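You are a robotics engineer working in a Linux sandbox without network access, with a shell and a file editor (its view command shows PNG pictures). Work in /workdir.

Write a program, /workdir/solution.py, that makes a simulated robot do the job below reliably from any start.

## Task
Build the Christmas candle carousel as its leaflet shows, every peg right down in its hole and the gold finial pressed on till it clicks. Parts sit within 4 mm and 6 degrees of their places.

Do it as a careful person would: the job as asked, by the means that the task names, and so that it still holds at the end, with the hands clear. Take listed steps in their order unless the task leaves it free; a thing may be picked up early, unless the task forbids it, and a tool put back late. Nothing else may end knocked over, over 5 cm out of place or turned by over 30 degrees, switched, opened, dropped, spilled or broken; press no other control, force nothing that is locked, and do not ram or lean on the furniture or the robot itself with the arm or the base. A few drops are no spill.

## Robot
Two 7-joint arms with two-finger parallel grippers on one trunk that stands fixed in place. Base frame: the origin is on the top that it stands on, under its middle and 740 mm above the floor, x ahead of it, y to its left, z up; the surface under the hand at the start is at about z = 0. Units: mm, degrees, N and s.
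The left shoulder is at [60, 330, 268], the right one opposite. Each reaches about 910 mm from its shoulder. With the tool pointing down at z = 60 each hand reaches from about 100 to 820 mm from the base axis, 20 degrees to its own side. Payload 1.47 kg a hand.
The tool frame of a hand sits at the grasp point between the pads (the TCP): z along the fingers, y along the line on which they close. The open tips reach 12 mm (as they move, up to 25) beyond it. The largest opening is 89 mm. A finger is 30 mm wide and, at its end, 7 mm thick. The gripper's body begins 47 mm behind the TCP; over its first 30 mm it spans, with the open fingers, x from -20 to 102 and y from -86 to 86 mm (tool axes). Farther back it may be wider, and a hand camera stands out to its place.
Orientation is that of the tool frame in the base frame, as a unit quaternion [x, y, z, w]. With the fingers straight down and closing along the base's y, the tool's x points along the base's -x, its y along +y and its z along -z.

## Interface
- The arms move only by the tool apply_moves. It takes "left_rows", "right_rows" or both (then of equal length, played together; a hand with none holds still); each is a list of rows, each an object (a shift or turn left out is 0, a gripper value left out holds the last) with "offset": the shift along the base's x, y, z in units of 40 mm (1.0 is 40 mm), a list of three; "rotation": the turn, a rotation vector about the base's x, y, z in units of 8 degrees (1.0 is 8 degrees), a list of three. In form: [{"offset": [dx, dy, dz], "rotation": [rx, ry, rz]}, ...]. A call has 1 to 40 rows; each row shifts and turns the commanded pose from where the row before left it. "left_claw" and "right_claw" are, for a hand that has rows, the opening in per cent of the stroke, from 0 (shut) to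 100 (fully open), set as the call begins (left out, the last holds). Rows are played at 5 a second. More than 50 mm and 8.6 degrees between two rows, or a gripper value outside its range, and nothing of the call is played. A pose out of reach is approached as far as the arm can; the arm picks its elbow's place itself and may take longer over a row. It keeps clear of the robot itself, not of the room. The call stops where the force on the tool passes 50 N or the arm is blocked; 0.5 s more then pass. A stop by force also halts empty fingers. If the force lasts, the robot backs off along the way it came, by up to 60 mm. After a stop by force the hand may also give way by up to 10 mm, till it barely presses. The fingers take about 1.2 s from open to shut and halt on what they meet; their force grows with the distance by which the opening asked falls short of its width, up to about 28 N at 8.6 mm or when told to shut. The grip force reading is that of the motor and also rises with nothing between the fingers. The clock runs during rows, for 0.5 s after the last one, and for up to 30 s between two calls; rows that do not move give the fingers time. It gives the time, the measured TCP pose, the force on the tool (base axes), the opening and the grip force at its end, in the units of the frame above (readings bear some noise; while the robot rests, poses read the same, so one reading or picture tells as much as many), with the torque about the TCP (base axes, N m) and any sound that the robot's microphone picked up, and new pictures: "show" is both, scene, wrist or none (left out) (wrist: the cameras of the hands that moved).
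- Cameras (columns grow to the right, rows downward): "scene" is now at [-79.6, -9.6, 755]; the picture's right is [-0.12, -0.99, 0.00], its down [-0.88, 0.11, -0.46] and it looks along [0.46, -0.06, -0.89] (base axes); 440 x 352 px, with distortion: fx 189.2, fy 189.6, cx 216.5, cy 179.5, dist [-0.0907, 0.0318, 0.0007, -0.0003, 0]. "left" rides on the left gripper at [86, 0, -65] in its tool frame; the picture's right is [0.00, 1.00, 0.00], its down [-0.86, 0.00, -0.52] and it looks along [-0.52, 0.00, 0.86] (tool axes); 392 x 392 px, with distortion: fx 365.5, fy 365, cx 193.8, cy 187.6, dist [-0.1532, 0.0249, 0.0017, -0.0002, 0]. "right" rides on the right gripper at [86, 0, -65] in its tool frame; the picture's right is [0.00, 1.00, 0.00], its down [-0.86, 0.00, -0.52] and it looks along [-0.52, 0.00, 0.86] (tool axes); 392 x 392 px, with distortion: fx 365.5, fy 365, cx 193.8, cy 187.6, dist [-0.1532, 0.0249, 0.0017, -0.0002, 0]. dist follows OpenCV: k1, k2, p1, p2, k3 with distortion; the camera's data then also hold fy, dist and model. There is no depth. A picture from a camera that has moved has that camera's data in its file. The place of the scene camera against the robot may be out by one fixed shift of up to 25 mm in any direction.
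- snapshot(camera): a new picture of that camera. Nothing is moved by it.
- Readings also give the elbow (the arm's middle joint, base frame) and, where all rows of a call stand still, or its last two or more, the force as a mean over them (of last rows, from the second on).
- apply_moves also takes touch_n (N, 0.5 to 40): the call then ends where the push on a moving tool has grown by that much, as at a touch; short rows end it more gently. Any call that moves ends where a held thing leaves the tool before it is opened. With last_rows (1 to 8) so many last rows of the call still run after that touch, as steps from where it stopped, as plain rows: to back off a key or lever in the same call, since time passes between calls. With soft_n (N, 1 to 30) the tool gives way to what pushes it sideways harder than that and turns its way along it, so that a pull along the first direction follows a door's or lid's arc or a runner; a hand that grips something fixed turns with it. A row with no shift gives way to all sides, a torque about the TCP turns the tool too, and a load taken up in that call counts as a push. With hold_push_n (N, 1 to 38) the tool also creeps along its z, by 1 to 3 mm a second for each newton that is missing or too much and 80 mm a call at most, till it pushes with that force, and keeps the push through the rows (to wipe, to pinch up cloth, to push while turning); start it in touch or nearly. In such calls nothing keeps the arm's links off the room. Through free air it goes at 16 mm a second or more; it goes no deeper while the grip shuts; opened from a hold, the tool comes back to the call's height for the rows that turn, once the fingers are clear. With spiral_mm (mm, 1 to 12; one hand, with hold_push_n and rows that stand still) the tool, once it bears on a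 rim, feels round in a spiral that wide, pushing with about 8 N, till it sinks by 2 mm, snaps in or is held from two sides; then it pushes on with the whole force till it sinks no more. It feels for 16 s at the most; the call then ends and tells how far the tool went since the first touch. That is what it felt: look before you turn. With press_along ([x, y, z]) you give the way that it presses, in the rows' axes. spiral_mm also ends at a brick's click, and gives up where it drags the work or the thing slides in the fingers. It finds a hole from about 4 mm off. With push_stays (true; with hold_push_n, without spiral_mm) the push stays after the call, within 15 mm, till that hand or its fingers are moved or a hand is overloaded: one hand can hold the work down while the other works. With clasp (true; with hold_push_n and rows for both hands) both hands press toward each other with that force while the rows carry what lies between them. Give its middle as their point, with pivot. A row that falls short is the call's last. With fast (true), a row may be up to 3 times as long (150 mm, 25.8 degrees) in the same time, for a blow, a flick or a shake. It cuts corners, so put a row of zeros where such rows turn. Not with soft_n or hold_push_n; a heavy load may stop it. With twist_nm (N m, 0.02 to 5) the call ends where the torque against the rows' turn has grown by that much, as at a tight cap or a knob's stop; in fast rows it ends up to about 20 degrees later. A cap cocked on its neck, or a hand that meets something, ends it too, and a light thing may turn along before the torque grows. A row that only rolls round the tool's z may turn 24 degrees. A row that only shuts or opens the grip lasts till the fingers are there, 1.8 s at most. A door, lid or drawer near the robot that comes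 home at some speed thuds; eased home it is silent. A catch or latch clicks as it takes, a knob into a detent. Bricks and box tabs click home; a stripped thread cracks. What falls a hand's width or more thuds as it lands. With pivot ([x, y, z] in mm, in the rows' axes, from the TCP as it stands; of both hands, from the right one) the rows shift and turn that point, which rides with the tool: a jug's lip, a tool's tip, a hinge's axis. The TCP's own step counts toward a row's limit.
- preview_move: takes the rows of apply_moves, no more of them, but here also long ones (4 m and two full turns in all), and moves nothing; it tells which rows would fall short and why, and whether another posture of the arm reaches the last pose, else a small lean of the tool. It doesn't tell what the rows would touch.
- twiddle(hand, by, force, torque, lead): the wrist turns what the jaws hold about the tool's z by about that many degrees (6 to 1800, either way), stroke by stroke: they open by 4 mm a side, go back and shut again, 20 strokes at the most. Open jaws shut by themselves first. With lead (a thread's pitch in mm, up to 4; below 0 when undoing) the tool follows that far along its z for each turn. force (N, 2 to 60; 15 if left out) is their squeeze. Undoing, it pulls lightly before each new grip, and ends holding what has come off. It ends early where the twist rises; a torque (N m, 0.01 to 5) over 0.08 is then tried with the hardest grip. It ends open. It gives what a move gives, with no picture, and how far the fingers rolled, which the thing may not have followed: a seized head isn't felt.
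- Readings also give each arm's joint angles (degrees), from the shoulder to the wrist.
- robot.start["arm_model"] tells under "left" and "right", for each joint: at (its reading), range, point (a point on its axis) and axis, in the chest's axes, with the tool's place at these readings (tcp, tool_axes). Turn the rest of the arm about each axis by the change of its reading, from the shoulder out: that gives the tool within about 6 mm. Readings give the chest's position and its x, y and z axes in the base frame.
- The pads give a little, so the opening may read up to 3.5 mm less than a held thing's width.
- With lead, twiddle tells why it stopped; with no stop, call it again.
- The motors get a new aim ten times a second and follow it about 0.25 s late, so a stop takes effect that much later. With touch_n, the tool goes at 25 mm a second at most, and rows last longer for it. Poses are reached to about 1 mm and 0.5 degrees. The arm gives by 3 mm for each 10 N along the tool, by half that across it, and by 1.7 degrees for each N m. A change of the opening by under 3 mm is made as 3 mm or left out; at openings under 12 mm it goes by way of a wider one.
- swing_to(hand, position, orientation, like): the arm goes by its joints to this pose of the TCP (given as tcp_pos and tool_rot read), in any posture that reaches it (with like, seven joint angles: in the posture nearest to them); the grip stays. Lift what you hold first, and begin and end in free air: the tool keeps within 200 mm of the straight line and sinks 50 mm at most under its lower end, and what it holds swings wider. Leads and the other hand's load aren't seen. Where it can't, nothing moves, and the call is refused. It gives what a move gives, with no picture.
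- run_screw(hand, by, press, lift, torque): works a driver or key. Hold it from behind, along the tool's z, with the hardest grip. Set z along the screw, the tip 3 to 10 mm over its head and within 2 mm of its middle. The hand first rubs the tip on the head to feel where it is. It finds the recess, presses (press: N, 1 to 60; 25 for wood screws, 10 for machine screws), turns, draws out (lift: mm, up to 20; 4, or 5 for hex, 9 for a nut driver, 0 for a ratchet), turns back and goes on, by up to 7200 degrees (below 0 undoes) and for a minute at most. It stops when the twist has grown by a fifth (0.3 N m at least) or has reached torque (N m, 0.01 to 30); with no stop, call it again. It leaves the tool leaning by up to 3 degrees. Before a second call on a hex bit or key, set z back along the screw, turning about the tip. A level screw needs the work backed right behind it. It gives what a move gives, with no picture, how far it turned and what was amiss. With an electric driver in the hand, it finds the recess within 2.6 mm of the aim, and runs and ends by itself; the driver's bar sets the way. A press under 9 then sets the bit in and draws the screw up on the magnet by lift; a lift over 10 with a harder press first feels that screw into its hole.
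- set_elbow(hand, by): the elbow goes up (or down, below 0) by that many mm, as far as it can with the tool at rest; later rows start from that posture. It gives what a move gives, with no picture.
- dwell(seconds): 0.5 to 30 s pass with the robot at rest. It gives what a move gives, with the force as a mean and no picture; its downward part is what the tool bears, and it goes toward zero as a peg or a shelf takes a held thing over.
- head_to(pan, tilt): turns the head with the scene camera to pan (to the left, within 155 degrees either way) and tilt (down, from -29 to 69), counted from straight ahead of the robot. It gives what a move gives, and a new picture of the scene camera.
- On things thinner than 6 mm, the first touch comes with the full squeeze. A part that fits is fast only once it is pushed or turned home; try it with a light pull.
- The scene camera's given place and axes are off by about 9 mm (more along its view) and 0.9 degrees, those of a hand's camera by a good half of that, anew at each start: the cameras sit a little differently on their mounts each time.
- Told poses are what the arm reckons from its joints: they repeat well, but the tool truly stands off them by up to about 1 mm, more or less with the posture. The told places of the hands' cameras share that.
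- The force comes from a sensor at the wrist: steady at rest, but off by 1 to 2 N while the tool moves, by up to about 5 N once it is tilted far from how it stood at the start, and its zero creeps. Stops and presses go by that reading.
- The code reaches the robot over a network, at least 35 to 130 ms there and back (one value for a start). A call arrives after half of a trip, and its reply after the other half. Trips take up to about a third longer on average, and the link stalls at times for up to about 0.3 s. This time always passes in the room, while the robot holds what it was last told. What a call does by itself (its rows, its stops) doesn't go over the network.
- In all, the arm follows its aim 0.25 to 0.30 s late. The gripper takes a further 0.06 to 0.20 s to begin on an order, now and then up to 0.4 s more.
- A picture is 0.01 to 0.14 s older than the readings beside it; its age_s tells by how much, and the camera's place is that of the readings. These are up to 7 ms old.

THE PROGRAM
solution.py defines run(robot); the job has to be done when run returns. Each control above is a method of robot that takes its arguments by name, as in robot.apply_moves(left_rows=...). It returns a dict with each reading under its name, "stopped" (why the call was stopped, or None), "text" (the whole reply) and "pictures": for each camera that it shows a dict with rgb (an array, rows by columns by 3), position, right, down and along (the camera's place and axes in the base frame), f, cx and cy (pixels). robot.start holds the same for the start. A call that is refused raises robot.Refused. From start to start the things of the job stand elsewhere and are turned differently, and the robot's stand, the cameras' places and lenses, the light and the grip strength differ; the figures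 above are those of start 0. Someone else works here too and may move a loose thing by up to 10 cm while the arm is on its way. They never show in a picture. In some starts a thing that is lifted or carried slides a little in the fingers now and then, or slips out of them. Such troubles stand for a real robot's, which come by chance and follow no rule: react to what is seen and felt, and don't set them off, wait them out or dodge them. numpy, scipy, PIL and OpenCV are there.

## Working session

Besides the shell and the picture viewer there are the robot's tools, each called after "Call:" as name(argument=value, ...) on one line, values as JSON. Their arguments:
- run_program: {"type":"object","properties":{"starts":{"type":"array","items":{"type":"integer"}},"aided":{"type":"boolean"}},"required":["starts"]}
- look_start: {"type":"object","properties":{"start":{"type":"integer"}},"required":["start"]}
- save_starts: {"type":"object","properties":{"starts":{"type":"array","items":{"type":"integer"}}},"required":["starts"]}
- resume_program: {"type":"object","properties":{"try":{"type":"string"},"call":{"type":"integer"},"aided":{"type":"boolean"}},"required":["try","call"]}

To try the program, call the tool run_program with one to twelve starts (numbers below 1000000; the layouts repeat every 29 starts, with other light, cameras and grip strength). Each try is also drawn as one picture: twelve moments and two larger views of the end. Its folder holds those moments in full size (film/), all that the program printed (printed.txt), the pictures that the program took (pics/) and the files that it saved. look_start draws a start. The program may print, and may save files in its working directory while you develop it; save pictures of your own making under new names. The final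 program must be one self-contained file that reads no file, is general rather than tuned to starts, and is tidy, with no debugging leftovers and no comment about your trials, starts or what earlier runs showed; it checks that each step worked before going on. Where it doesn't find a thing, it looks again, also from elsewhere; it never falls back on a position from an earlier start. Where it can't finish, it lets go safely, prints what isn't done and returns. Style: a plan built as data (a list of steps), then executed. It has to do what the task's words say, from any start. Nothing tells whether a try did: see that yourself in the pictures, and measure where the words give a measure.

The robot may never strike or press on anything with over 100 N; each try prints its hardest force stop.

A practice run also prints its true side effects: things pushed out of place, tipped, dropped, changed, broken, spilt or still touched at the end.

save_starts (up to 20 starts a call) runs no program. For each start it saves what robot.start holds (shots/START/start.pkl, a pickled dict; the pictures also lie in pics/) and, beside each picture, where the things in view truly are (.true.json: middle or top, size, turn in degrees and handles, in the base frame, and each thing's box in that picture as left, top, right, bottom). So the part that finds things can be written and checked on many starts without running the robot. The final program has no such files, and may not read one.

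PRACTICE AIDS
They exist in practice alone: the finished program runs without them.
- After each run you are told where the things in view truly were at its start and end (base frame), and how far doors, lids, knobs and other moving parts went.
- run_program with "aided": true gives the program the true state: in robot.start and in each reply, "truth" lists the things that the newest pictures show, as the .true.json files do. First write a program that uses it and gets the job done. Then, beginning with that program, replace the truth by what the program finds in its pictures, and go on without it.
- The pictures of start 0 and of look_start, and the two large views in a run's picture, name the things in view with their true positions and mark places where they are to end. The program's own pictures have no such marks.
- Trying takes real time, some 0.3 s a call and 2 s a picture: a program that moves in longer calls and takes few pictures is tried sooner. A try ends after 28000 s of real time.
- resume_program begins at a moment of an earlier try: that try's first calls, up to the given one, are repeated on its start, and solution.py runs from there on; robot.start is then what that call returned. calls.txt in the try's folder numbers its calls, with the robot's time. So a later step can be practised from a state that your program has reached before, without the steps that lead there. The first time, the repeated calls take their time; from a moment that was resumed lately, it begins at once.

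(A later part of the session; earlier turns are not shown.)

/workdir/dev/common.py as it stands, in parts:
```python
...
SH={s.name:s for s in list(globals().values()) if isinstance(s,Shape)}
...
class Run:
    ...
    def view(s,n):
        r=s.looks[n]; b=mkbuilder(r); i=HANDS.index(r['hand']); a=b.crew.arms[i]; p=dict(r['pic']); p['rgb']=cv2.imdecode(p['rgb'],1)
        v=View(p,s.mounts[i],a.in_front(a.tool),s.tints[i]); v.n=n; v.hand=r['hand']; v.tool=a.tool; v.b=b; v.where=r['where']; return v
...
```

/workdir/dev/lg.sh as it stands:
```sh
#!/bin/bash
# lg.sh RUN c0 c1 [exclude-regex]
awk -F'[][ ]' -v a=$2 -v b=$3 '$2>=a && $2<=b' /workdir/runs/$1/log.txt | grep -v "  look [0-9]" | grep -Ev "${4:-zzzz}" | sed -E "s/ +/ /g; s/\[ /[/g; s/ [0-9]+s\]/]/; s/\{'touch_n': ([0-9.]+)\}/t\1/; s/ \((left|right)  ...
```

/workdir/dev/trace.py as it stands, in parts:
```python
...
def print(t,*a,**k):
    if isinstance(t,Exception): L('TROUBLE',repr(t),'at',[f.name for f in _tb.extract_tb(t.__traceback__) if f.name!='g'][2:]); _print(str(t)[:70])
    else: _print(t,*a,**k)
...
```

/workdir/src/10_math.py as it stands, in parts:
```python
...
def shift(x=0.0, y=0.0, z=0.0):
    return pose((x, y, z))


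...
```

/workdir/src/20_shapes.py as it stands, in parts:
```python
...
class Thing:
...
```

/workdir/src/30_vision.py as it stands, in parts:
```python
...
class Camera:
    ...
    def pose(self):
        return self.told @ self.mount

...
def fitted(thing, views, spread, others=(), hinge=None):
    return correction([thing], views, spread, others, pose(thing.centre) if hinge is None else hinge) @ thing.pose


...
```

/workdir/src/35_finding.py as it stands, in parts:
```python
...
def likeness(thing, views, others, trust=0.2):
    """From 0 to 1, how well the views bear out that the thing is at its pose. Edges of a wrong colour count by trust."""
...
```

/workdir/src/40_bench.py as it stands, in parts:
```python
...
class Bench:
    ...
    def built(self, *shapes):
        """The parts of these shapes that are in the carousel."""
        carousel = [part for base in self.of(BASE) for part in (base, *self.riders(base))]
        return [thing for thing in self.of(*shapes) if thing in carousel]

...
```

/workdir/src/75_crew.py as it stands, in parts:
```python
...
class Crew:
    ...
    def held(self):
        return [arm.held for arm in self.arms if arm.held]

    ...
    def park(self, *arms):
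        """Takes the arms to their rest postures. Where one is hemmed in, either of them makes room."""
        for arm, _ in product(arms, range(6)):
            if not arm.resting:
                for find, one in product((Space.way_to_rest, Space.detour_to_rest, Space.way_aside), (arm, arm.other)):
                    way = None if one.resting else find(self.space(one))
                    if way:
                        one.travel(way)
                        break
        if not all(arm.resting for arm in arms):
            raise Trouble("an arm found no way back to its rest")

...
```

View /workdir/tmp/a.png

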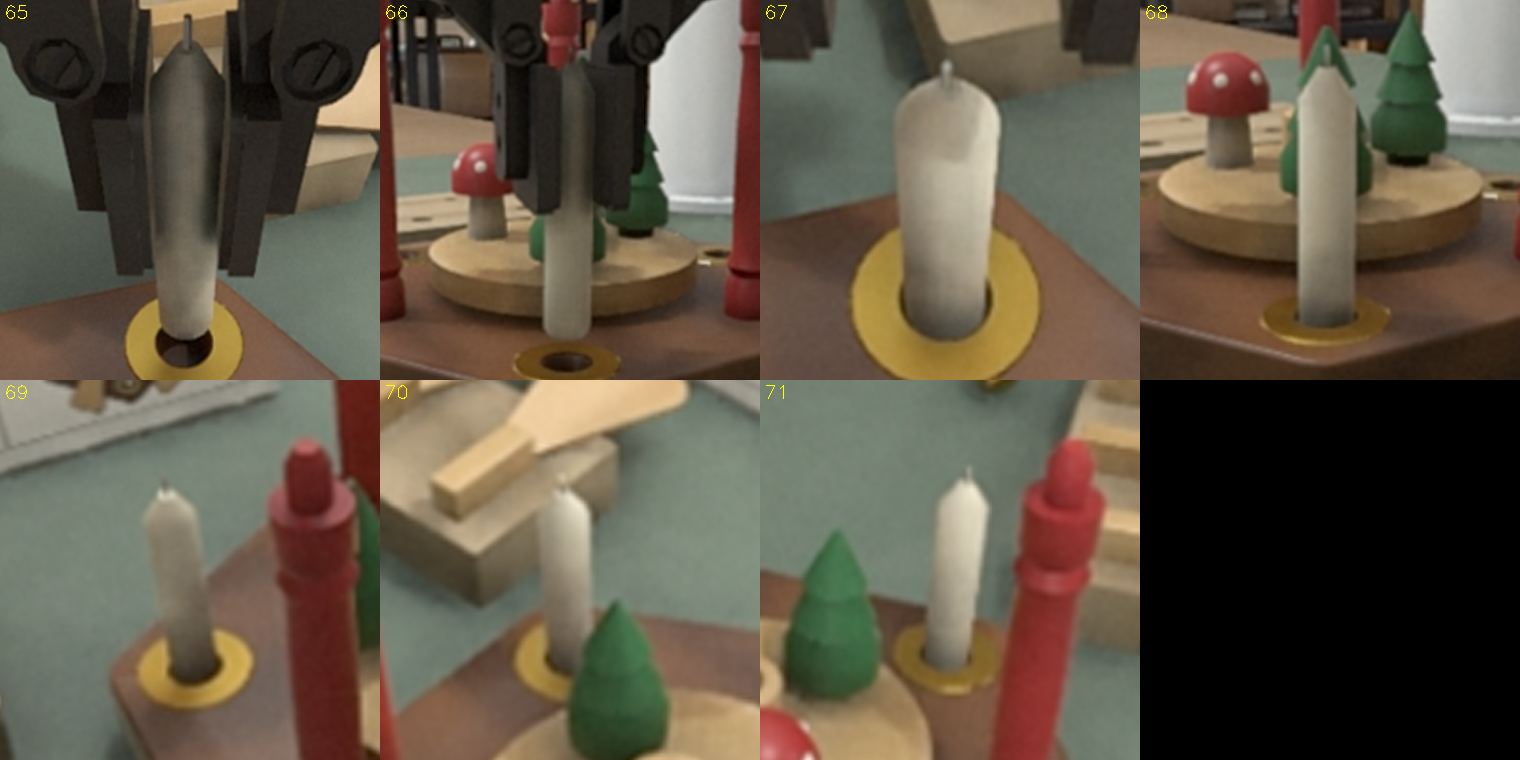

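```bash
cd /workdir && for f in runs/01[67]_*/log.txt runs/02*/log.txt; do grep -H -B1 "TROUBLE.*slipped" $f | sed -E "s#runs/##; s#/log.txt##; s/ +/ /g; s/Trouble\(//; s/ at \[.*//; s/F \[.*//" | cut -c1-110 | grep -v '^--' | paste - - | sed -E 's/\t.*TROUBLE//'; done; W=140 dev/lg.sh 021_start40 720 800 'settle|look/look|view_from|travel|MISSING|found'
```

```text
016_start8-[502 951s] SOUND {'stopped (right hand)': 'the held thing left the tool; the commanded pose is now  'the finial slipped out of the right hand')
017_start11-[598 1178s] . take/glide l [262.7 455.3 59.2]  'the vane slipped out of the left hand')
017_start16-[189 400s] . clear/take/glide r [ 519.7 -200.3 99.6]  'the vane slipped out of the right hand')
017_start16-[461 924s] SOUND {'heard': 'thud'} approach/go/travel/glide 'the crown slipped out of the right hand')
020_start3-[687 1347s] . take/glide l [206.4 478.4 59.8]  'the vane slipped out of the left hand')
020_start7-[936 1956s] . relay/lay_down/go/travel/glide r [ 343.6 -534.3 86.2]  'the vane slipped out of the right hand')
021_start15-[118 302s] . relay/take/glide r [ 247.5 -467.1 53.2]  'the fir tree slipped out of the right hand')
021_start33-[357 717s] . approach/go/travel/glide r [ 356.2 -235.1 177.1]  'the crown slipped out of the right hand')
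021_start38-[643 1179s] SOUND {'stopped (left hand)': 'the held thing left the tool; the commanded pose is now 'the vane slipped out of the left hand')
021_start40-[896 1897s] . relay/take/glide r [282.5 214.4 75.1]  'the pillar slipped out of the right hand')
021_start7-[52 144s] . take/glide l [ 27.5 -117.1 60. ]  'the turntable slipped out of the left hand')
021_start8-[475 894s] SOUND {'heard': 'thud', 'stopped (left hand)': 'the held thing left the tool; the comman 'the hub slipped out of the left hand')
[720] forget pillar [420.1 182.1 42.5 60.8 -73.7 162.5]
[720] forget finial [362.8 412.5 7.7 145.2 77.8 44.5]
[720] AUDIT False [0.4]
[720] === advance setting 3 x pillar on the base real 2489 cpu 489
[720] choose vane [256.8 494.6 418.9 -52.8 4.9 0.1] turn-relay 0.0 s -> ('left', 'cost', 1.2, 'grasp', [11.8, -0.9, 22.6, 0.9, -4.2, 179.7],
[723] . put_aside/relay/lay_down/glide l [189.4 609.5 49.6] F [0.6 0.8 -0.6] w 12.0 t4 
[724] . put_aside/relay/lay_down/glide l [188.9 609. 46.4] F [0.7 1.1 -0.2] w 12.0 t1.5 STOP row 4
[725] . put_aside/relay/lay_down/let_go/set_opening l [188.9 608.9 46.4] F [0.5 0.9 -0.4] w 22.0 {'left_claw': 24.719101123595507} 
[726] . put_aside/relay/lay_down/glide l [208.1 610.7 109.4] F [0.7 0.9 -0.5] w 22.0 
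[727] . put_aside/relay/lay_down/find_anew/inspect/open/set_opening l [208.2 610.7 109.3] F [0.6 0.9 -0.5] w 88.8 {'left_claw': 100.0} 
[731] refit vane [171, 172] 0.85 d [-4.6 0.5 -9.8 -3.8 11. 1.9] -> [172. 620.7 17.2 -60.4 13.3 -26.8]
[731] forget vane [172. 620.7 17.2 -60.4 13.3 -26.8]
[731] === advance setting 3 x pillar on the base real 2540 cpu 496
[736] refit pillar [173, 174] 0.78 d [-1.3 -0.6 -1.2 -0.1 -0. 0. ] -> [282.2 222.2 33.5 1.8 84.7 89.2]
[736] choose pillar [282.2 222.2 33.5 1.8 84.7 89.2] firm-direct 1.5 s -> None
[736] choose pillar [282.2 222.2 33.5 1.8 84.7 89.2] turn-relay 0.2 s -> None
[741] refit stand [175, 176] 0.78 d [0.1 -0.3 0.2 -0. -0.1 0. ] -> [312.8 -43.5 0.3 -2.7 -0. -0. ]
[741] refit pillar [175, 176] 0.49 d [3.1 -18.7 -18.8 -17. -2.6 -1.6] -> [310.6 115. 3.1 90.4 -44.1 1.9]
[741] choose pillar [310.6 115. 3.1 90.4 -44.1 1.9] firm-direct 0.2 s -> ('left', 'cost', 1.8, 'grasp', [20.1, 0.0, 129.4, 180.0, -35.0, 180
[742] . take/get_hold/open/set_opening l [318.4 75.9 191.9] F [0.5 1.1 -0.4] w 35.2 {'left_claw': 39.662921348314605} 
[744] refit stand [177] 0.97 d [0. 0.4 -0.3 0. 0. -0. ] -> [312.8 -43.2 0. -2.7 0. 0. ]
[744] refit pillar [177] 0.62 d [1.9 -3.2 1. -0.3 -1.8 -1.7] -> [312.4 111.8 4.1 90.4 -43.8 -0.6]
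[744] refit stand [177, 175, 176] 0.8 d [-2.1 -0.3 0.7 0.1 0. -0. ] -> [310.7 -43.5 0.7 -2.7 0. 0.1]
[744] refit pillar [177, 175, 176] 0.54 d [-1.1 -3.7 1.9 -1. 0.6 0.6] -> [311.3 108.1 5.9 90.4 -42.8 0.2]
[745] . take/get_hold/shut_on/glide l [313.1 27.3 168.8] F [0.6 1.1 -0.5] w 35.2 
[746] . take/get_hold/shut_on/glide l [311.6 33.3 126.2] F [0.6 1.2 -0.4] w 34.8 t4 
[747] . take/get_hold/shut_on/glide l [312.3 35. 115.3] F [0.6 1.1 -0.3] w 34.8 t3 
[748] . take/get_hold/shut_on/set_opening l [312.3 35. 115.4] F [0.4 1.2 -0.1] w 16.8 {'left_claw': 0.0} 
[749] . take/glide l [312.8 35.2 134.6] F [0.7 1. -0.7] w 16.8 
[750] . take/glide l [312.7 34.8 162.9] F [0.3 1. -0.7] w 16.8 
[754] refit base [178] 0.78 d [-1.2 -0.8 0.4 -0. 0. 0.3] -> [348.7 158.9 0.2 32.5 0. 0. ]
[754] gauge pillar [178] True 0.53 dgrip [7.9 -0.3 -5.1 -0.1 2.1 -0. ]
[754] measure pillar [178] True 0.53 dgrip [7.9 -0.3 -5.1 -0.1 2.1 -0. ]
[754] === advance setting 3 x pillar on the base real 2600 cpu 506
[754] choose pillar [426.7 159.7 68.4 76.8 2.2 0.1] firm-direct 0.1 s -> ('left', 'cost', 0.9, 'grasp', [19.1, 0.4, 121.6, 180.0, -32.9, -17
[756] refit base [179] 0.81 d [0.2 0.2 -0. -0. 0. 0. ] -> [348.9 159.1 0.2 32.5 0. 0. ]
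[756] gauge pillar [179] True 0.65 dgrip [5. 0. -7.8 0.1 -0.1 0.1]
[756] measure pillar [179] True 0.65 dgrip [5. 0. -7.8 0.1 -0.1 0.1]
[756] === advance setting 3 x pillar on the base real 2603 cpu 507
[756] choose pillar [426.8 162. 70.8 77.5 0.1 -0. ] firm-direct 0.1 s -> ('left', 'cost', 0.9, 'grasp', [19.3, 0.2, 112.2, -180.0, -33.0, 18
[758] refit base [180] 0.8 d [0.2 -0. 0. 0. -0. -0. ] -> [349.1 159.1 0.2 32.5 -0. 0. ]
[758] gauge pillar [180] True 0.92 dgrip [3.3 -0.2 -5.1 -0. 0.1 -0. ]
[758] measure pillar [180] True 0.92 dgrip [3.3 -0.2 -5.1 -0. 0.1 -0. ]
[760] . glide l [431.7 181. 158.7] F [0.4 1.2 -0.4] w 16.8 t4 STOP row 4
[760] at [0.9 -0.3 39.6 -0. 0.1 0.1] touch t4
[761] . post_onlooker/look l [431.8 180.9 158.9] F [0.5 1.2 -0.5] w 16.8 {'show': 'wrist'} 
[764] refit base [181, 182] 0.55 d [-0.2 -0. -0.3 0.1 0. 0. ] -> [348.9 159.1 -0.1 32.5 -0. 0.1]
[764] gauge pillar [181, 182] True 0.86 dgrip [0.1 -0.6 1.8 0.1 0.3 0.1]
[764] measure pillar [181, 182] True 0.86 dgrip [0.1 -0.6 1.8 0.1 0.3 0.1]
[765] . glide l [434.9 181.6 152.2] F [-1.4 1.9 25.2] w 16.8 
[766] . glide l [431.6 182.1 138.5] F [1.7 1.3 23.3] w 16.5 
[766] at [3.6 0.1 18.1 -0.2 -1.1 0.4] {}
[769] at [2.2 -0. 16.5 -0. -0.5 -0.1] {}
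[770] . push_in/glide l [431.4 181.4 133.2] F [0.1 1. 1.3] w 16.8 t2.5 STOP row 5
[770] at [2.1 0. 12.7 0.2 -0.5 -0. ] touch t2.5
[771] . glide l [431.3 181.6 138. ] F [0.7 0.8 -0.3] w 16.8 
[771] at [2.2 0.3 17.5 0.2 -0.6 0. ] {}
[773] refit base [183, 184] 0.58 d [-0.1 -0.2 -0. -0. -0. 0.1] -> [348.8 158.9 -0.1 32.6 -0. 0.1]
[773] gauge pillar [183, 184] True 0.52 dgrip [3.5 -0.1 -6.3 0.4 0.2 0.2]
[773] measure pillar [183, 184] True 0.52 dgrip [3.5 -0.1 -6.3 0.4 0.2 0.2]
[774] . glide l [431.2 181.1 133.2] F [0.5 0.9 3.4] w 16.8 
[774] at [1. 0.3 19.9 -0.1 -0.2 -0. ] {}
[776] refit base [185, 186] 0.58 d [-0. 0.1 -0. 0. -0. -0. ] -> [348.8 159. -0.1 32.6 -0. 0.1]
[776] gauge pillar [185, 186] True 0.79 dgrip [7. 0.2 -9.9 -0. 0.5 0.1]
[776] measure pillar [185, 186] True 0.79 dgrip [7. 0.2 -9.9 -0. 0.5 0.1]
[777] . glide l [435.3 180.6 131.8] F [-1. 2.1 26.9] w 16.8 
[778] . glide l [432.6 181.2 119.3] F [3.1 1. 24.9] w 16.5 
[778] at [3.4 0.2 18. -0.2 -0.8 0.6] {}
[781] at [2.3 -0.2 16.2 -0.2 -0.7 -0.1] {}
[782] . push_in/glide l [431.1 179.7 110.1] F [0.5 1.3 0.3] w 16.8 t2.5 STOP row 9
[782] at [1.2 -0.5 8.7 0.3 -0.5 0.1] touch t2.5
[783] . push_in/glide l [431.9 179.8 109.8] F [0.9 0.9 0.3] w 16.8 t3 STOP row 3
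[783] at [2.2 -0.5 8.4 0.2 -0.6 -0. ] touch t3
[784] . push_in/glide l [431.7 179.9 109.8] F [1. 1.5 1. ] w 16.8 t7 STOP row 4
[784] at [1.3 -0.7 8.5 -0. -0.1 0. ] touch t7
[785] . glide l [431.3 180. 119. ] F [0.5 1. -0.7] w 16.8 
[785] at [0.9 -0.7 17.7 -0. -0.1 0.1] {}
[787] refit base [187, 188] 0.56 d [-0.1 0. -0. 0. 0. -0. ] -> [348.7 159. -0.2 32.5 -0. 0.1]
[787] gauge pillar [187, 188] True 0.43 dgrip [0.1 1.4 -4.5 -0.8 -0.9 -0.5]
[787] measure pillar [187, 188] True 0.43 dgrip [0.1 1.4 -4.5 -0.8 -0.9 -0.5]
[788] . glide l [430.1 179.7 115.2] F [0.5 0.9 -0.5] w 16.8 
[788] at [-0.4 0.2 18. 0.1 0.2 0.2] {}
[790] at [0.2 0.5 15.6 0.2 0.2 -0.3] {}
[791] . push_in/glide l [430.8 179.7 109.5] F [0.9 0.9 0.4] w 16.8 t2.5 STOP row 5
[791] at [0.5 -0.4 12.4 -0.3 0. 0.2] touch t2.5
[792] . glide l [430.5 179.8 114.7] F [0.6 1. -0.6] w 16.8 
[792] at [0.2 -0.3 17.6 -0.3 -0. 0. ] {}
[793] . post_onlooker/look l [430.6 179.8 114.7] F [0.7 1. -0.8] w 16.8 {'show': 'wrist'} 
[797] refit base [189, 190] 0.74 d [0.4 0.5 0.5 -0. 0. 0. ] -> [349.1 159.5 0.4 32.5 -0. 0.1]
[797] gauge pillar [189, 190] True 0.45 dgrip [0.9 -0.5 -2. 0.1 0.1 0. ]
[797] measure pillar [189, 190] True 0.45 dgrip [0.9 -0.5 -2. 0.1 0.1 0. ]
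[798] . glide l [430.8 179.5 113.8] F [0.6 0.8 -0.7] w 16.8 
[798] at [1.1 0.1 18.2 0.3 -0.4 0.1] {}
```

```bash
cd /workdir && cat src/35_finding.py; grep -n "^def \|^class \|^[A-Z_, ]* = " src/30_vision.py src/10_math.py | cut -c1-150
```

```text
# ---------------------------------------------------------------- finding things

# Ranges of log(red / green) and log(green / blue), counted from the mat's own.
COLOURS = {"walnut": ((0.2, 0.6), (-0.1, 0.22)), "wood": ((0.21, 0.5), (0.11, 0.55)),
           "pine": ((0.17, 0.38), (0.05, 0.3)), "red": ((0.6, 3.0), (-0.4, 0.4)),
           "gold": ((0.12, 0.8), (0.36, 3.0)), "green": ((-3.0, -0.2), (0.12, 3.0)),
           "white": ((0.08, 0.3), (-0.08, 0.18)), "paper": ((0.07, 0.9), (-0.15, 0.5))}
LIKELY, SURE, GOOD = 0.38, 0.5, 0.62


def chroma(view):
    logs = np.log(np.maximum(cv2.GaussianBlur(view.image, (0, 0), 0.8), 0) + 4)
    return logs[..., :2] - logs[..., 1:]


def mat_tint(view):
    """The commonest greenish colour of the picture."""
    colours = chroma(view)[view.valid]
    counts, reds, blues = np.histogram2d(*colours.T, bins=30, range=((-0.32, -0.02), (0.0, 0.3)))
    row, column = np.unravel_index(cv2.GaussianBlur(counts, (0, 0), 1).argmax(), counts.shape)
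    return np.median(colours[norm(colours - (reds[row], blues[column]), axis=1) < 0.05], axis=0)


@lru_cache(maxsize=48)
def coloured(view, colour):
    """From 0 to 1, how surely each pixel has the colour."""
    low, high = np.array(COLOURS[colour], np.float32).T
    relative = chroma(view) - view.tint
    inside = np.minimum(relative - low, high - relative).min(2)
    return np.float32(np.clip(0.5 + inside / 0.06, 0, 1) * (view.image.max(2) > 25))


def stencil(view, things, grown=0):
    mask = np.zeros(view.valid.shape, np.uint8)
    for thing in things:
        if moved(inv(view.pose), thing.centre)[2] > 30:
            for _, flat in view.silhouettes(thing.shape, thing.pose):
                cv2.fillConvexPoly(mask, flat.round().astype(np.int32), 1)
    return cv2.dilate(mask, np.ones((2 * grown + 1,) * 2)) > 0


def likeness(thing, views, others, trust=0.2):
    """From 0 to 1, how well the views bear out that the thing is at its pose. Edges of a wrong colour count by trust."""
    others = [other for other in others if other is not thing]
    body = thing.shape.solids[0]
    core = moved(thing.pose, body.centre + np.vstack([(body.points - body.centre) * share for share in (0.4, 0.75)]))
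    total = weight = 0.0
    for view in views:
        edges, count = edge_support(view, thing, others)
        if count:
            shown = core[view.shows(core, others)]
            colour = sampled(coloured(view, body.colour), view.pixels(shown)[None]).mean() if len(shown) else 0.5
            total, weight = total + count * edges * min(1.0, trust + 1.2 * colour), weight + count
    return total / max(weight, 20)


@lru_cache(maxsize=None)
def rests(shape):
    """The ways in which a shape comes to lie on a level top, with its middle over the origin."""
    if shape is VANE:
        found = [shape.resting(turn("x", roll), (42, 0, 7)) for roll in (-30, -85, 150)] + [shape.standing(np.eye(4))]
    elif shape in (PILLAR, CANDLE, SPINDLE):
        found = [shape.resting(turn("y", 90))]
    elif shape in (TREE, TOADSTOOL, FINIAL):
        found = [np.eye(4), shape.resting(turn("y", 90))]
    else:
        found = [np.eye(4)]
    return [shift(*-moved(rest, shape.centre)[:2]) @ rest for rest in found]


def template(view, shape, frame, zoom, half):
    """A pattern that answers to the shape's edges in one layer and to its colour in the other."""
    middle = view.pixels(shape.centre, frame)
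    mask = np.zeros((4 * half + 2,) * 2, np.uint8)
    for _, flat in view.silhouettes(shape, frame):
        cv2.fillConvexPoly(mask, np.int32(((flat - middle) * zoom + half + 0.25) * 32), 255, shift=4)
    mask = np.float32(cv2.resize(mask, None, fx=0.5, fy=0.5, interpolation=cv2.INTER_AREA)) / 255
    return np.dstack([mask / (np.hypot(*np.gradient(mask)).sum() + 1), 0.5 * mask / (mask.sum() + 1)])


def proposals(view, shape, height, allowed):
    """Resting poses at this height that match the allowed part of the picture, each with its merit."""
    member = coloured(view, shape.colour) * (allowed & view.valid)
    size = shape.radius * view.scale_at(view.point_at(view.middle, height))
    zoom = min(1.0, 24 / size)
    small = cv2.warpAffine(cv2.GaussianBlur(np.dstack([member * view.image.max(2), member]), (0, 0), 0.9 / zoom),
                           np.array([(zoom, 0, 0), (0, zoom, 0)]), np.int32(view.size * zoom))
    down, right = np.gradient(small[..., 0])
    strength = np.hypot(down, right) + 6
    small[..., 0] = -np.gradient(down / strength, axis=0) - np.gradient(right / strength, axis=1)
    spots = np.argwhere(small[..., 1] > 0.5)[:, ::-1]
    cells, found = spots // 64 @ (1, 100), []
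    for cell in np.unique(cells):
        group = spots[cells == cell]
        for rest in rests(shape) if len(group) > 5 else ():
            level = height + moved(rest, shape.centre)[2]
            place = view.point_at(group.mean(0) / zoom, level)
            half = int(min(1.3 * shape.radius * view.scale_at(place) * zoom, 70)) + 2
            low, high = group.min(0), group.max(0) + 2 * half + 1
            window = np.pad(small, ((half, half), (half, half), (0, 0)))[low[1]:high[1], low[0]:high[0]]
            for yaw in np.arange(0, max(shape.period if rest[2, 2] > 0.999 else 360, 1), 10):
                attitude = turn("z", yaw) @ rest
                pattern = template(view, shape, shift(*place[:2], height) @ attitude, zoom, half)
                _, merit, _, at = cv2.minMaxLoc(cv2.matchTemplate(window, pattern, cv2.TM_CCORR))
                found.append((merit, shift(*view.point_at((low + at) / zoom, level)[:2], height) @ attitude))
    return found


def distinct(shape, ranked, count):
    """The best few poses that differ from each other, and no more than four at one place."""
    chosen = []
    for _, frame in sorted(ranked, key=lambda entry: -entry[0]):
        new = Thing(shape, frame)
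        close = [old for old in chosen if norm(old.centre - new.centre) < 0.3 * shape.radius + 10]
        if len(close) < 4 and all(apart(nearest_twin(shape, frame, old.pose), old.pose)[1] > 15 for old in close):
            chosen.append(new)
            if len(chosen) == count:
                break
    return chosen


def overlapping(one, other):
    if norm(one.centre - other.centre) > one.shape.radius + other.shape.radius:
        return False
    points = moved(inv(other.pose), one.cloud[::3])
    depth = np.min([solid.depth_of(points) for solid in other.shape.solids], axis=0)
    return (depth < (6 if one.shape is other.shape else -3)).mean() > 0.35


def candidates(shape, views, known, count, within, supports=()):
    """Fitted guesses at things of a shape that lie on the mat or on the supports, at places that pass the test."""
    ranked = []
    for view, support in product(views, [None, *supports]):
        below = [support, support.home] if support else []
        allowed = ~stencil(view, [thing for thing in known if thing not in below] + view.in_front, 2)
        if support:
            allowed &= stencil(view, [support], int(shape.radius * view.scale_at(support.centre)))
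        for merit, frame in proposals(view, shape, support.deck if support else 0.0, allowed):
            centre = moved(frame, shape.centre)
            if merit > 0.4 and within(centre) and (not support or norm((support.cloud - centre)[:, :2], axis=1).min() < 15):
                ranked.append((merit, frame))
    things = distinct(shape, ranked, count)
    for thing in things:
        for share in (1.0, 1.0, 0.4):
            thing.pose = fitted(thing, views, share * looseness(thing, 2 + 0.05 * shape.radius), known)
    return things


def leaflet_guesses(views, known):
    """Fitted guesses at the leaflet, which is too big for one picture: its face is paper, and the ground round it isn't."""
    face = [(106 * up, y, 290 * up) for up in (0.04, 0.15, 0.3, 0.45) for y in np.linspace(-200, 200, 11)]
    round_it = [(-12, y, 0) for y in np.linspace(-200, 200, 22)]
    round_it += [(106 * up, y, 290 * up) for up in np.linspace(0, 0.3, 5) for y in (-225, 225)]
    frames = [shift(x, y) @ turn("z", yaw) for x, y, yaw in product(range(400, 660, 10), range(-500, 600, 12), range(-8, 9, 4))]
    points, merits = np.array([moved(frame, face + round_it) for frame in frames]), 0
    for view in views:
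        paper = (2 * coloured(view, "paper") - 1) * (view.valid & ~stencil(view, known + view.in_front, 2))
        merits += sampled(paper, view.pixels(points)) @ np.repeat((1, -1), (len(face), len(round_it)))
    guesses = [Thing(LEAFLET, frames[k]) for k in np.argsort(-merits)[:40:5]]
    for guess, share in product(guesses, (1.0, 1.0, 0.4)):
        guess.pose = fitted(guess, views, share * looseness(guess, 12), known)
    return guesses


def looseness(thing, sideways):
    """How far a loose thing may be from its pose: what stands on its foot neither tilts nor rises."""
    lean = 0.5 if thing.pose[2, 2] > 0.998 and thing.shape is not VANE else 6
    return np.array([sideways, sideways, min(lean, sideways), lean, lean, 5])


def best_spin(thing, views, known):
    """The pose of a round or many-sided thing, turned so that its holes fit."""
    tries = [Thing(thing.shape, thing.pose @ turn("z", spin)) for spin in range(0, thing.shape.period, 12)]
    others = [other for other in known if other is not thing]
    for one in tries:
        one.pose = fitted(one, views, (1, 1, 0.3, 0.3, 0.3, 5), others, one.pose)
    return max(tries, key=lambda one: likeness(one, views, others)).pose


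def double(thing, found, views):
    """Whether the pictures of things already found account for the thing."""
    masks = [(stencil(view, [thing]) & view.valid, stencil(view, found, 1)) for view in views]
    return sum((new & old).sum() for new, old in masks) > 0.75 * sum(new.sum() for new, _ in masks)


def best_of(things, views, known, count):
    """The guesses that the views bear out best and that leave each other room."""
    found = []
    for thing in things:
        thing.merit = likeness(thing, views, known)
    for thing in sorted(things, key=lambda one: -one.merit):
        if len(found) == count or thing.merit < LIKELY:
            break
        if not any(overlapping(thing, old) for old in known + found) and not double(thing, found, views):
            if thing.shape in (BASE, TURNTABLE, HUB):
                thing.pose = best_spin(thing, views, known)
            found.append(thing)
    return found


def holder_with_contents(shape, views, known, within):
    """A holder and the things that stand in its holes. They tell which block it is and which way round it stands."""
    blocks = sorted(candidates(shape, views, known, 12, within), key=lambda one: -likeness(one, views, known))
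    ways = []
    for place, half_turn in product(distinct(shape, [(-k, one.pose) for k, one in enumerate(blocks)], 4), (0, 180)):
        holder = Thing(shape, place.pose @ turn("z", half_turn))
        holder.pose = fitted(holder, views, (4, 4, 0.3, 0.3, 0.3, 1), known)
        things = [Thing(kind, holder.pose @ hole, holder)
                  for kind, (where, holes) in STORED.items() if where is shape for hole in holes]
        for thing in things:
            thing.pose = fitted(thing, views, (1.5, 1.5, 0.3, 1, 1, 3), known + [holder], thing.pose)
        things = [thing for thing in best_of(things, views, known + [holder], len(things)) if thing.merit > SURE]
        if things:
            holder.pose = shift(*np.median([(one.pose - in_its_hole(one))[:2, 3] for one in things], axis=0)) @ holder.pose
        holder.merit = likeness(holder, views, known + things)
        if holder.merit > LIKELY:
            ways.append([holder] + things)
    return max(ways, key=lambda way: sum(thing.merit for thing in way), default=[])
src/30_vision.py:5:OPPONENT = np.array([(0.3, 0.3, 0.3), (1.0, -1.0, 0.0), (0.0, 0.7, -0.7)], np.float32)
src/30_vision.py:8:class Camera:
src/30_vision.py:59:class View(Camera):
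src/30_vision.py:75:def sampled(image, pixels):
src/30_vision.py:80:def outward(loop):
src/30_vision.py:87:def along_loop(view, frame, loop, spacing):
src/30_vision.py:99:def outline(view, shape, frame, others):
src/30_vision.py:125:class Trace:
src/30_vision.py:143:def doubt(traces):
src/30_vision.py:149:class Edges(Trace):
src/30_vision.py:183:def correction(things, views, spread, others, hinge):
src/30_vision.py:213:def likeliest(seen, spread):
src/30_vision.py:223:def fitted(thing, views, spread, others=(), hinge=None):
src/30_vision.py:227:def edge_support(view, thing, others):
src/30_vision.py:238:def nearest_twin(shape, frame, reference):
src/30_vision.py:245:def sighting(thing, view):
src/30_vision.py:255:def mount_from(sightings):
src/10_math.py:17:HANDS = ("left", "right")
src/10_math.py:18:SIDE = {"left": 1.0, "right": -1.0}
src/10_math.py:19:UP = np.array([0.0, 0.0, 1.0])
src/10_math.py:26:def pose(position=(0, 0, 0), axes=None):
src/10_math.py:34:def shift(x=0.0, y=0.0, z=0.0):
src/10_math.py:38:def turn(axis, degrees):
src/10_math.py:46:def motion(six):
src/10_math.py:51:def rotvec(axes):
src/10_math.py:55:def moved(frame, points):
src/10_math.py:59:def apart(a, b):
src/10_math.py:65:def angle_between(a, b):
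src/10_math.py:69:def unit(vectors):
src/10_math.py:73:def wrap(degrees, period=360):
src/10_math.py:77:def bearing(vector):
src/10_math.py:81:def polar(radius, degrees):
src/10_math.py:85:def line(start, end, step=45.0, step_angle=8.0):
src/10_math.py:93:def difference(start, end):
src/10_math.py:98:def nudged(frame, six):
```

```bash
cd /workdir/dev && sed -n 60,100p common.py; sed -n 149,236p ../src/30_vision.py; cat > t32.py <<'E'
from common import *
def curve(run,ns,name=None):
    R=Run(run); vs=[R.view(n) for n in ns]; b=vs[-1].b
    t=b.crew.held[0] if name is None else b.bench.built(SH[name])[-1]
    others=[o for o in b.bench.things if o is not t]; t0=time.time()
    t.pose=fitted(t,vs,(1,1,1,1,1,1),others)
    c=[likeness(Thing(t.shape,t.pose@shift(z=d)),vs,others,.7) for d in range(-36,37,3)]
    print(run,ns,t.shape.name,np.int32(100*np.array(c)),round(time.time()-t0,1))
for ns in ([178],[179],[181,182],[183,184],[185,186],[187,188],[189,190]): curve('021_start40',ns)
curve('021_start14',[64]);curve('021_start14',[65,66]); curve('021_start14',[67,68],'candle'); curve('021_start18',[97,98]); curve('021_start40',[92]); curve('021_start40',[93,94])
E
python3 t32.py
```

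```text
def mkbuilder(rec):
    b=Builder(FakeRobot(rec["read"]),PLAN); b.bench.things=T=mkthings(rec); b.crew.surveyed=True
    for a,r in zip(b.crew.arms,rec['arms']):
        a.mount[:]=r['mount']; a.tint=r['tint']; a.grip=r['grip']; a.held=None if r['held'] is None else T[r['held']]
    return b
class Run:
    def __init__(s,name):
        s.dir=glob.glob(f'/workdir/runs/{name}')[0]; s.looks={r['n']:r for r in stream(s.dir+'/looks.pkl')}; s.states=stream(s.dir+'/states.pkl')
        s.mounts=[a['mount'] for a in s.states[-1]['arms']]; s.tints=[a['tint'] for a in s.states[-1]['arms']]
    def view(s,n):
        r=s.looks[n]; b=mkbuilder(r); i=HANDS.index(r['hand']); a=b.crew.arms[i]; p=dict(r['pic']); p['rgb']=cv2.imdecode(p['rgb'],1)
        v=View(p,s.mounts[i],a.in_front(a.tool),s.tints[i]); v.n=n; v.hand=r['hand']; v.tool=a.tool; v.b=b; v.where=r['where']; return v
    def state(s,call): return mkbuilder([r for r in s.states if r['call']<=call][-1])
class KinRobot(FakeRobot):
    """kinematics only"""
    def __init__(s,b): s.b=b; s.n=0
    def _set(s,a,q):
        T=a.chain.tool_at(q); s.n+=1
        return {a.hand+'_joint angles':list(q),a.hand+'_tcp_pos':T[:3,3],a.hand+'_tool_rot':Rotation.from_matrix(T[:3,:3]).as_quat(),'stopped':None}
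    def swing_to(s,hand,like,**k): return s._set(s.b.crew.arms[HANDS.index(hand)],np.array(like))
    def apply_moves(s,**k):
        a=s.b.crew.arms[0 if 'left_rows' in k else 1]; T=a.chain.tool_at(a.joints); P=[]
        for r in k[a.hand+'_rows']: T=nudged(T,np.r_[np.array(r['offset'])*40,np.array(r['rotation'])*8]); P.append(T)
        path=a.chain.follow(a.joints,P); out=s._set(a,a.joints if path is None else path[-1])
        if a.hand+'_claw' in k: out[a.hand+'_gripper_width']=max(10,k[a.hand+'_claw']*.89)
        return out
def kin(b):
    r=KinRobot(b)
    for a in b.crew.arms: a.robot=r; a.look=lambda:None; a.readings.update(r._set(a,a.joints))
    b.crew.gauge=lambda *a:True; b.last_look=lambda *a:None
    return r
class Edges(Trace):
    """The edges that a picture has across the outline, as far out as the thing's spread may carry it."""

    def __init__(self, view, thing, others, hinge, spread, least):
        super().__init__(view, thing, others, hinge)
        if self.count < 8:
            return
        self.reach = np.ceil(np.clip(2.2 * norm(self.slope[:, :6] * spread, axis=1).max(), least, 60))
        steps = np.arange(-self.reach - 1, self.reach + 1.1, 0.5)
        across = self.pixels[:, None] + self.normals[:, None] * steps[:, None]
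        tangents = (self.normals[:, ::-1] * (1, -1))[:, None]
        before, middle, after = (sampled(view.image, across + k * tangents) @ OPPONENT.T for k in (-1, 0, 1))
        mean = (before + middle + after) / 3
        step, sideways = norm(mean[:, 4:] - mean[:, :-4], axis=2), norm((after - before)[:, 2:-2], axis=2)
        peak = np.pad((step[:, 1:-1] > step[:, :-2]) & (step[:, 1:-1] >= step[:, 2:]), ((0, 0), (1, 1)))
        self.merit = peak * step ** 2 / (step ** 2 + sideways ** 2 + 5.0 ** 2)
        lower, higher = np.roll(step, 1, axis=1), np.roll(step, -1, axis=1)
        self.offset = steps[2:-2] + peak * 0.25 * (lower - higher) / np.minimum(lower - 2 * step + higher, -1e-6)

    def votes(self, changes, blur):
        """How much edge the outline would lie on after each of these small changes of the pose."""
        width = 2 * blur
        spread = cv2.GaussianBlur(np.float32(self.merit), (int(3 * width) * 2 + 1, 1), width) * 2.5 * width
        index = np.clip(np.round(2 * (changes @ self.slope[:, :6].T + self.reach)), 0, 4 * self.reach).astype(int)
        return np.minimum(spread, 1)[np.arange(self.count), index].sum(1) * self.weight

    def nearest(self, change, width):
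        """For each point, the likeliest edge's offset and how well it agrees."""
        miss = (self.offset - (self.slope @ change)[:, None]) / (width * self.slack[:, None])
        agreement = self.merit * np.exp(-0.5 * miss ** 2)
        best = np.arange(self.count), agreement.argmax(1)
        return self.offset[best], agreement[best]


def correction(things, views, spread, others, hinge):
    """The common motion that lays the outlines of the things best on the pictures' edges.

    The spread tells how far they may shift along and turn about the axes of the hinge.
    """
    others = [other for other in others if other not in things]
    spread, total, result = np.array(spread, float), np.zeros(7), np.eye(4)
    stiffness = np.diag(1 / np.r_[spread, 0.3] ** 2)
    for share, width in ((1.0, 2.0), (0.0, 1.5), (0.0, 1.0)):
        pivot = hinge @ shift(*total[:3])
        group = [Thing(thing.shape, result @ thing.pose) for thing in things]
        seen = [Edges(view, one, others + [rest for rest in group if rest is not one], pivot, share * spread, 4 * width)
                for view in views for one in group]
        seen = [edges for edges in seen if edges.count >= 8]
        if not seen:
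            break
        change = np.r_[likeliest(seen, spread) if share else np.zeros(6), total[6]]
        total[6] = 0
        for _ in range(4):
            left, right = stiffness.copy(), -stiffness @ total
            for edges in seen:
                offset, agreement = edges.nearest(change, width)
                weighted = edges.slope.T * agreement * edges.weight / edges.slack ** 2
                left, right = left + weighted @ edges.slope, right + weighted @ offset
            change = np.linalg.solve(left, right)
        total += change
        result = pivot @ motion(change) @ inv(pivot) @ result
    return result


def likeliest(seen, spread):
    """The change within the spread that gathers the most votes, by sampling ever nearer to the best ones."""
    best, chance = np.zeros((1, 6)), np.random.default_rng(0)
    for scatter in (1.0, 0.4, 0.2):
        tries = np.vstack([best, chance.choice(best, 400) + chance.normal(size=(400, 6)) * spread * scatter])
        votes = sum(edges.votes(tries, max(1.0, edges.reach * scatter / 10)) for edges in seen)
        best = tries[np.argsort(0.3 * ((tries / spread) ** 2).sum(1) - votes)[:8]]
    return best[0]


def fitted(thing, views, spread, others=(), hinge=None):
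    return correction([thing], views, spread, others, pose(thing.centre) if hinge is None else hinge) @ thing.pose


def edge_support(view, thing, others):
    """The share of the outline that lies on edges, give or take a pixel's slip, and how many points are in sight."""
    edges = Edges(view, thing, [other for other in others if other is not thing], thing.pose, np.zeros(6), 5)
    if edges.count < 8:
        return 0.0, 0
    offset, agreement = edges.nearest(np.zeros(7), 1.5)
    weighted = edges.slope[:, :3].T * agreement * edges.weight
    slip = np.linalg.solve(weighted @ edges.slope[:, :3] + 2 * np.eye(3), weighted @ offset)
    return edges.nearest(np.r_[slip, np.zeros(4)], 1.0)[1].mean(), edges.count

021_start40 [178] pillar [39 38 38 40 41 41 41 42 43 45 45 44 47 48 51 50 52 55 60 60 71 80 73 43 39] 0.1
021_start40 [179] pillar [39 39 39 40 41 41 42 42 41 44 47 51 53 55 59 65 75 90 89 53 49 46 42 43 39] 0.2
021_start40 [181, 182] pillar [43 44 44 45 45 48 50 52 56 59 64 79 80 71 58 56 48 49 49 43 41 40 40 38 37] 0.4
021_start40 [183, 184] pillar [33 36 38 42 41 42 42 41 41 40 40 40 43 44 46 47 50 50 61 59 55 52 44 41 44] 0.3
021_start40 [185, 186] pillar [40 41 42 42 42 42 42 42 42 43 44 47 51 52 55 63 76 72 52 51 51 48 47 47 45] 0.3
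021_start40 [187, 188] pillar [37 37 36 35 35 35 34 35 39 38 39 40 41 43 44 47 50 53 56 65 60 56 52 51 47] 0.3
021_start40 [189, 190] pillar [38 38 37 36 37 38 38 38 37 38 38 38 42 44 46 47 52 56 62 60 52 50 49 46 46] 0.4
021_start14 [64] candle [39 40 41 42 43 45 46 47 51 55 54 58 79 62 59 52 52 55 58 56 55 54 54 53 51] 0.1
021_start14 [65, 66] candle [63 63 63 63 63 63 64 62 58 62 65 68 76 63 58 55 56 59 59 57 56 55 48 53 52] 0.3
021_start14 [67, 68] candle [56 57 59 61 64 68 66 67 67 70 71 75 80 71 68 64 63 63 59 57 56 56 53 52 50] 0.3
021_start18 [97, 98] candle [60 63 61 60 60 59 59 61 55 57 57 60 73 60 59 57 55 54 51 50 50 47 45 43 43] 0.3
021_start40 [92] spindle [52 51 50 51 53 56 56 56 58 60 63 67 70 69 66 66 66 65 65 65 61 61 62 62 62] 0.1
021_start40 [93, 94] spindle [56 56 57 57 59 61 62 63 64 65 68 71 74 72 72 70 69 68 66 66 65 63 64 63 64] 0.3
```

```bash
cd /workdir && for x in "021_start8 471 475" "021_start38 639 643" "021_start33 354 357" "017_start16 457 461" "020_start7 931 936" "016_start8 498 502"; do W=110 dev/lg.sh $x 'refit|TROUBLE|SOUND|at \['; echo; done; sed -n 95,165p src/65_space.py
```

```text
[471] . take/get_hold/shut_on/set_opening l [199. 417.7 30.3] F [0.4 -1.2 0.6] w 58.0 {'left_claw': 0.0} 
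[472] . take/glide l [198.6 417.8 50.4] F [0.3 -1.7 -0.2] w 58.0 
[473] . take/glide l [198.2 417.8 99. ] F [0.4 -1.3 -0.2] w 58.0 
[474] . approach/open/set_opening r [264.9 -483.4 440.7] F [0.1 -0.6 1. ] w 88.7 {'right_claw': 100.0} 
[475] . approach/go/travel/swing l [308.9 362.7 135.1] F [0.2 -0.5 -0.3] w 28.1 STOP ft hand): the held thing 
[475] forget hub [306.1 360.4 104.3 47.6 -0.6 0.9]
[475] forget hub [306.1 360.4 104.3 47.6 -0.6 0.9]

[639] . take/get_hold/shut_on/glide l [94.9 496.8 39.3] F [0.4 -0.5 0.8] w 30.0 t3 
[640] . take/get_hold/shut_on/set_opening l [94.9 496.7 39.2] F [0.4 -0.4 0.9] w 12.0 {'left_claw': 0.0} 
[641] . take/glide l [95.1 496.6 59.2] F [0.4 -0.3 0.2] w 12.0 
[642] . take/glide l [95.3 496.2 92.2] F [0.5 -0.3 0.2] w 12.0 
[643] . approach/go/travel/swing l [171.8 514.5 141.8] F [0.9 -0.6 -0.1] w 0.0 STOP ft hand): the held thing l
[643] forget vane [172.1 494.4 114.2 57.7 -0.3 -21.7]
[643] forget vane [172.1 494.4 114.2 57.7 -0.3 -21.7]

[354] . take/glide r [358.2 -234.9 56.9] F [-0.2 0.4 -0.9] w 29.9 
[355] . take/glide r [357.9 -235. 87.2] F [0.1 0.7 0. ] w 23.5 
[356] . approach/open/set_opening l [264.3 483. 440.7] F [0. 0.7 -0.2] w 23.5 {'left_claw': 100.0} STOP row 1 
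[357] . approach/go/travel/glide r [356.2 -235.1 177.1] F [-0.1 0.7 -0.3] w 0.0 
[357] forget crown [356.2 -235.2 139.8 -19.8 -0.1 -0.1]
[357] forget crown [356.2 -235.2 139.8 -19.8 -0.1 -0.1]

[457] . take/shut_on/glide r [422.7 -498.8 37.8] F [0.2 0.5 -0.2] w 47.6 t3 
[458] . take/shut_on/set_opening r [422.4 -498.7 37.7] F [0.2 0. -0.3] w 30.0 {'right_claw': 0.0} 
[459] . take/glide r [423. -498.1 57.1] F [-0.2 0. -1.2] w 30.0 
[460] . take/glide r [423.2 -498.2 86.6] F [-0.1 0.2 -1.1] w 30.0 
[461] . approach/go/travel/glide r [421.8 -498.5 237.2] F [0. -0.1 -0.4] w 0.0 STOP row 4 (right hand): the he
[461] forget crown [421.9 -498.5 199.9 7. -0.2 0.1]
[461] forget crown [421.9 -498.5 199.9 7. -0.2 0.1]

[931] . relay/take/shut_on/glide r [294.9 -544.9 43.2] F [-0.3 0.4 0.1] w 30.8 t4 
[932] . relay/take/shut_on/glide r [292.8 -544. 31.2] F [-0.3 0.2 -0.3] w 30.8 t3 
[933] . relay/take/shut_on/set_opening r [292.9 -544.1 31.3] F [-0.5 0.2 -0.2] w 14.1 {'right_claw': 0.0} 
[934] . relay/take/glide r [293.3 -544.2 51.3] F [-0.2 0.1 -0.5] w 14.1 
[935] . relay/take/glide r [292.7 -544. 86.5] F [-0.5 0.2 -0.5] w 14.1 
[936] . relay/lay_down/go/travel/glide r [343.6 -534.3 86.2] F [-0.3 0.3 -0.3] w 0.0 STOP row 4 (right hand): 
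[936] forget vane [361.5 -542.1 62.1 146. -6.9 -81.8]
[936] forget vane [361.5 -542.1 62.1 146. -6.9 -81.8]

[498] . take/glide r [259.2 236.3 31.5] F [0.1 -0.3 0.5] w 39.6 t3 
[499] . take/set_opening r [259.2 236.2 31.5] F [-0.3 -0.7 0.3] w 21.2 {'right_claw': 0.0} 
[500] . take/glide r [259.3 237. 51.5] F [-0.1 -0.6 -0.1] w 21.2 
[501] . take/glide r [260. 236.8 76.6] F [-0.2 -0.6 -0.4] w 21.2 
[502] . approach/go/travel/swing r [180.9 201.4 131.4] F [0.5 -0.2 1.6] w 0.0 STOP ght hand): the held thing l
[502] forget finial [159.6 218.4 103. -72.5 73.1 -27. ]
[502] forget finial [159.6 218.4 103. -72.5 73.1 -27. ]

            for direction in (UP, UP + 0.6 * away, UP - 0.6 * away, -tool[:3, 2], away) if distance else (UP,):
                path = self.followed(posture, [shift(*distance * unit(direction)) @ tool])
                if path is not None and self.carries(path[-1:], 28) and self.carries(path, 3):
                    found.append((distance, path[-1]))
                    break
        return found

    def swings(self, start, end):
        """Whether the arm can go from one posture to another by its joints, no nearer to anything than is safe."""
        path = np.linspace(start, end, int(np.abs(end - start).max() / 2.5) + 2)
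        gaps = self.arm_gaps(path, 40)
        return gaps.min() > min(-5, gaps[0] - 1) and self.carries(path, 22, self.floor)

    def straight_way(self, stops):
        """A way to the first stop that leaves the arm fit for the others, as a list of one pose; or None."""
        distance, angle = apart(self.arm.tool, stops[0])
        path = self.followed(self.arm.joints, stops[:1]) if angle < 100 else None
        if path is not None and (len(stops) == 1 or self.followed(path[-1], stops[1:]) is not None):
            easy = self.chain.slack(path[-1]) > 15 and path[-1, 5] > 15 and abs(path[-1, 2]) < 90
            margin = min(20.0, 2 + distance / 8 + angle / 3)
            if (easy or distance < 80) and self.carries(path, margin, self.floor) and self.arm.reaches(stops[0]):
                return [stops[0]]
        return None

    def ways_out(self):
        """The exits from where the arm is now, each with its length and the way there."""
        found = [(rise, posture, self.chain.tool_at(posture)) for rise, posture in self.exits(self.arm.joints)]
        return [(rise, posture, [tool] if rise else []) for rise, posture, tool in found if not rise or self.arm.reaches(tool)]

    def swung_way(self, target, postures):
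        """A way to the pose in one of the postures, as a list of poses to glide to and postures to swing to; or None."""
        starts = self.ways_out() if postures else []
        for posture in postures:
            pairs = sorted(product(starts, self.exits(posture)), key=lambda pair: pair[0][0] + pair[1][0])
            for (_, start, way), (_, end) in pairs:
                if self.swings(start, end):
                    return way + [end, target]
        return None

    def way(self, stops):
        return self.straight_way(stops) or self.swung_way(stops[0], self.postures(stops, 3))

    def way_to_rest(self):
        return self.swung_way(self.chain.tool_at(REST), [REST])

    def detour_to_rest(self):
        """A way to the rest posture by another one that is picked at random; or None."""
        chance = np.random.default_rng(0)
        for _, (_, start, way) in product(range(60), self.ways_out()):
            between = start + chance.random(7) * (REST - start) + chance.normal(size=7) * 20
            if self.chain.slack(between) > 10 and self.swings(start, between) and self.swings(between, REST):
                return way + [between, REST]
        return None

    def way_aside(self):
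        """The short straight way that gives the arm the most room; or None."""
        ways = []
        for direction in np.array(list(product((-1, 0, 1), (-1, 0, 1), (0, 1))), float):
            tool = shift(*50 * unit(direction)) @ self.arm.tool
            path = self.followed(self.arm.joints, [tool]) if direction.any() else None
            if path is not None and self.carries(path, 3) and self.arm.reaches(tool):
                hand = self.gap(moved(tool, gripper(round(self.arm.opening)).cloud))
                ways.append((hand + min(10, self.arm_gaps(path[-1:], 40)[0]) + min(20, self.chain.slack(path[-1])), [tool]))
        return max(ways, key=lambda way: way[0], default=(0, None))[1]


def camera_pose(point, distance, heading, pitch):
    """A camera that looks at the point along a heading, pitched so far from straight down."""
    return shift(*point) @ turn("z", heading) @ turn("y", -pitch) @ DOWN @ turn("z", 90) @ shift(z=-distance)
```

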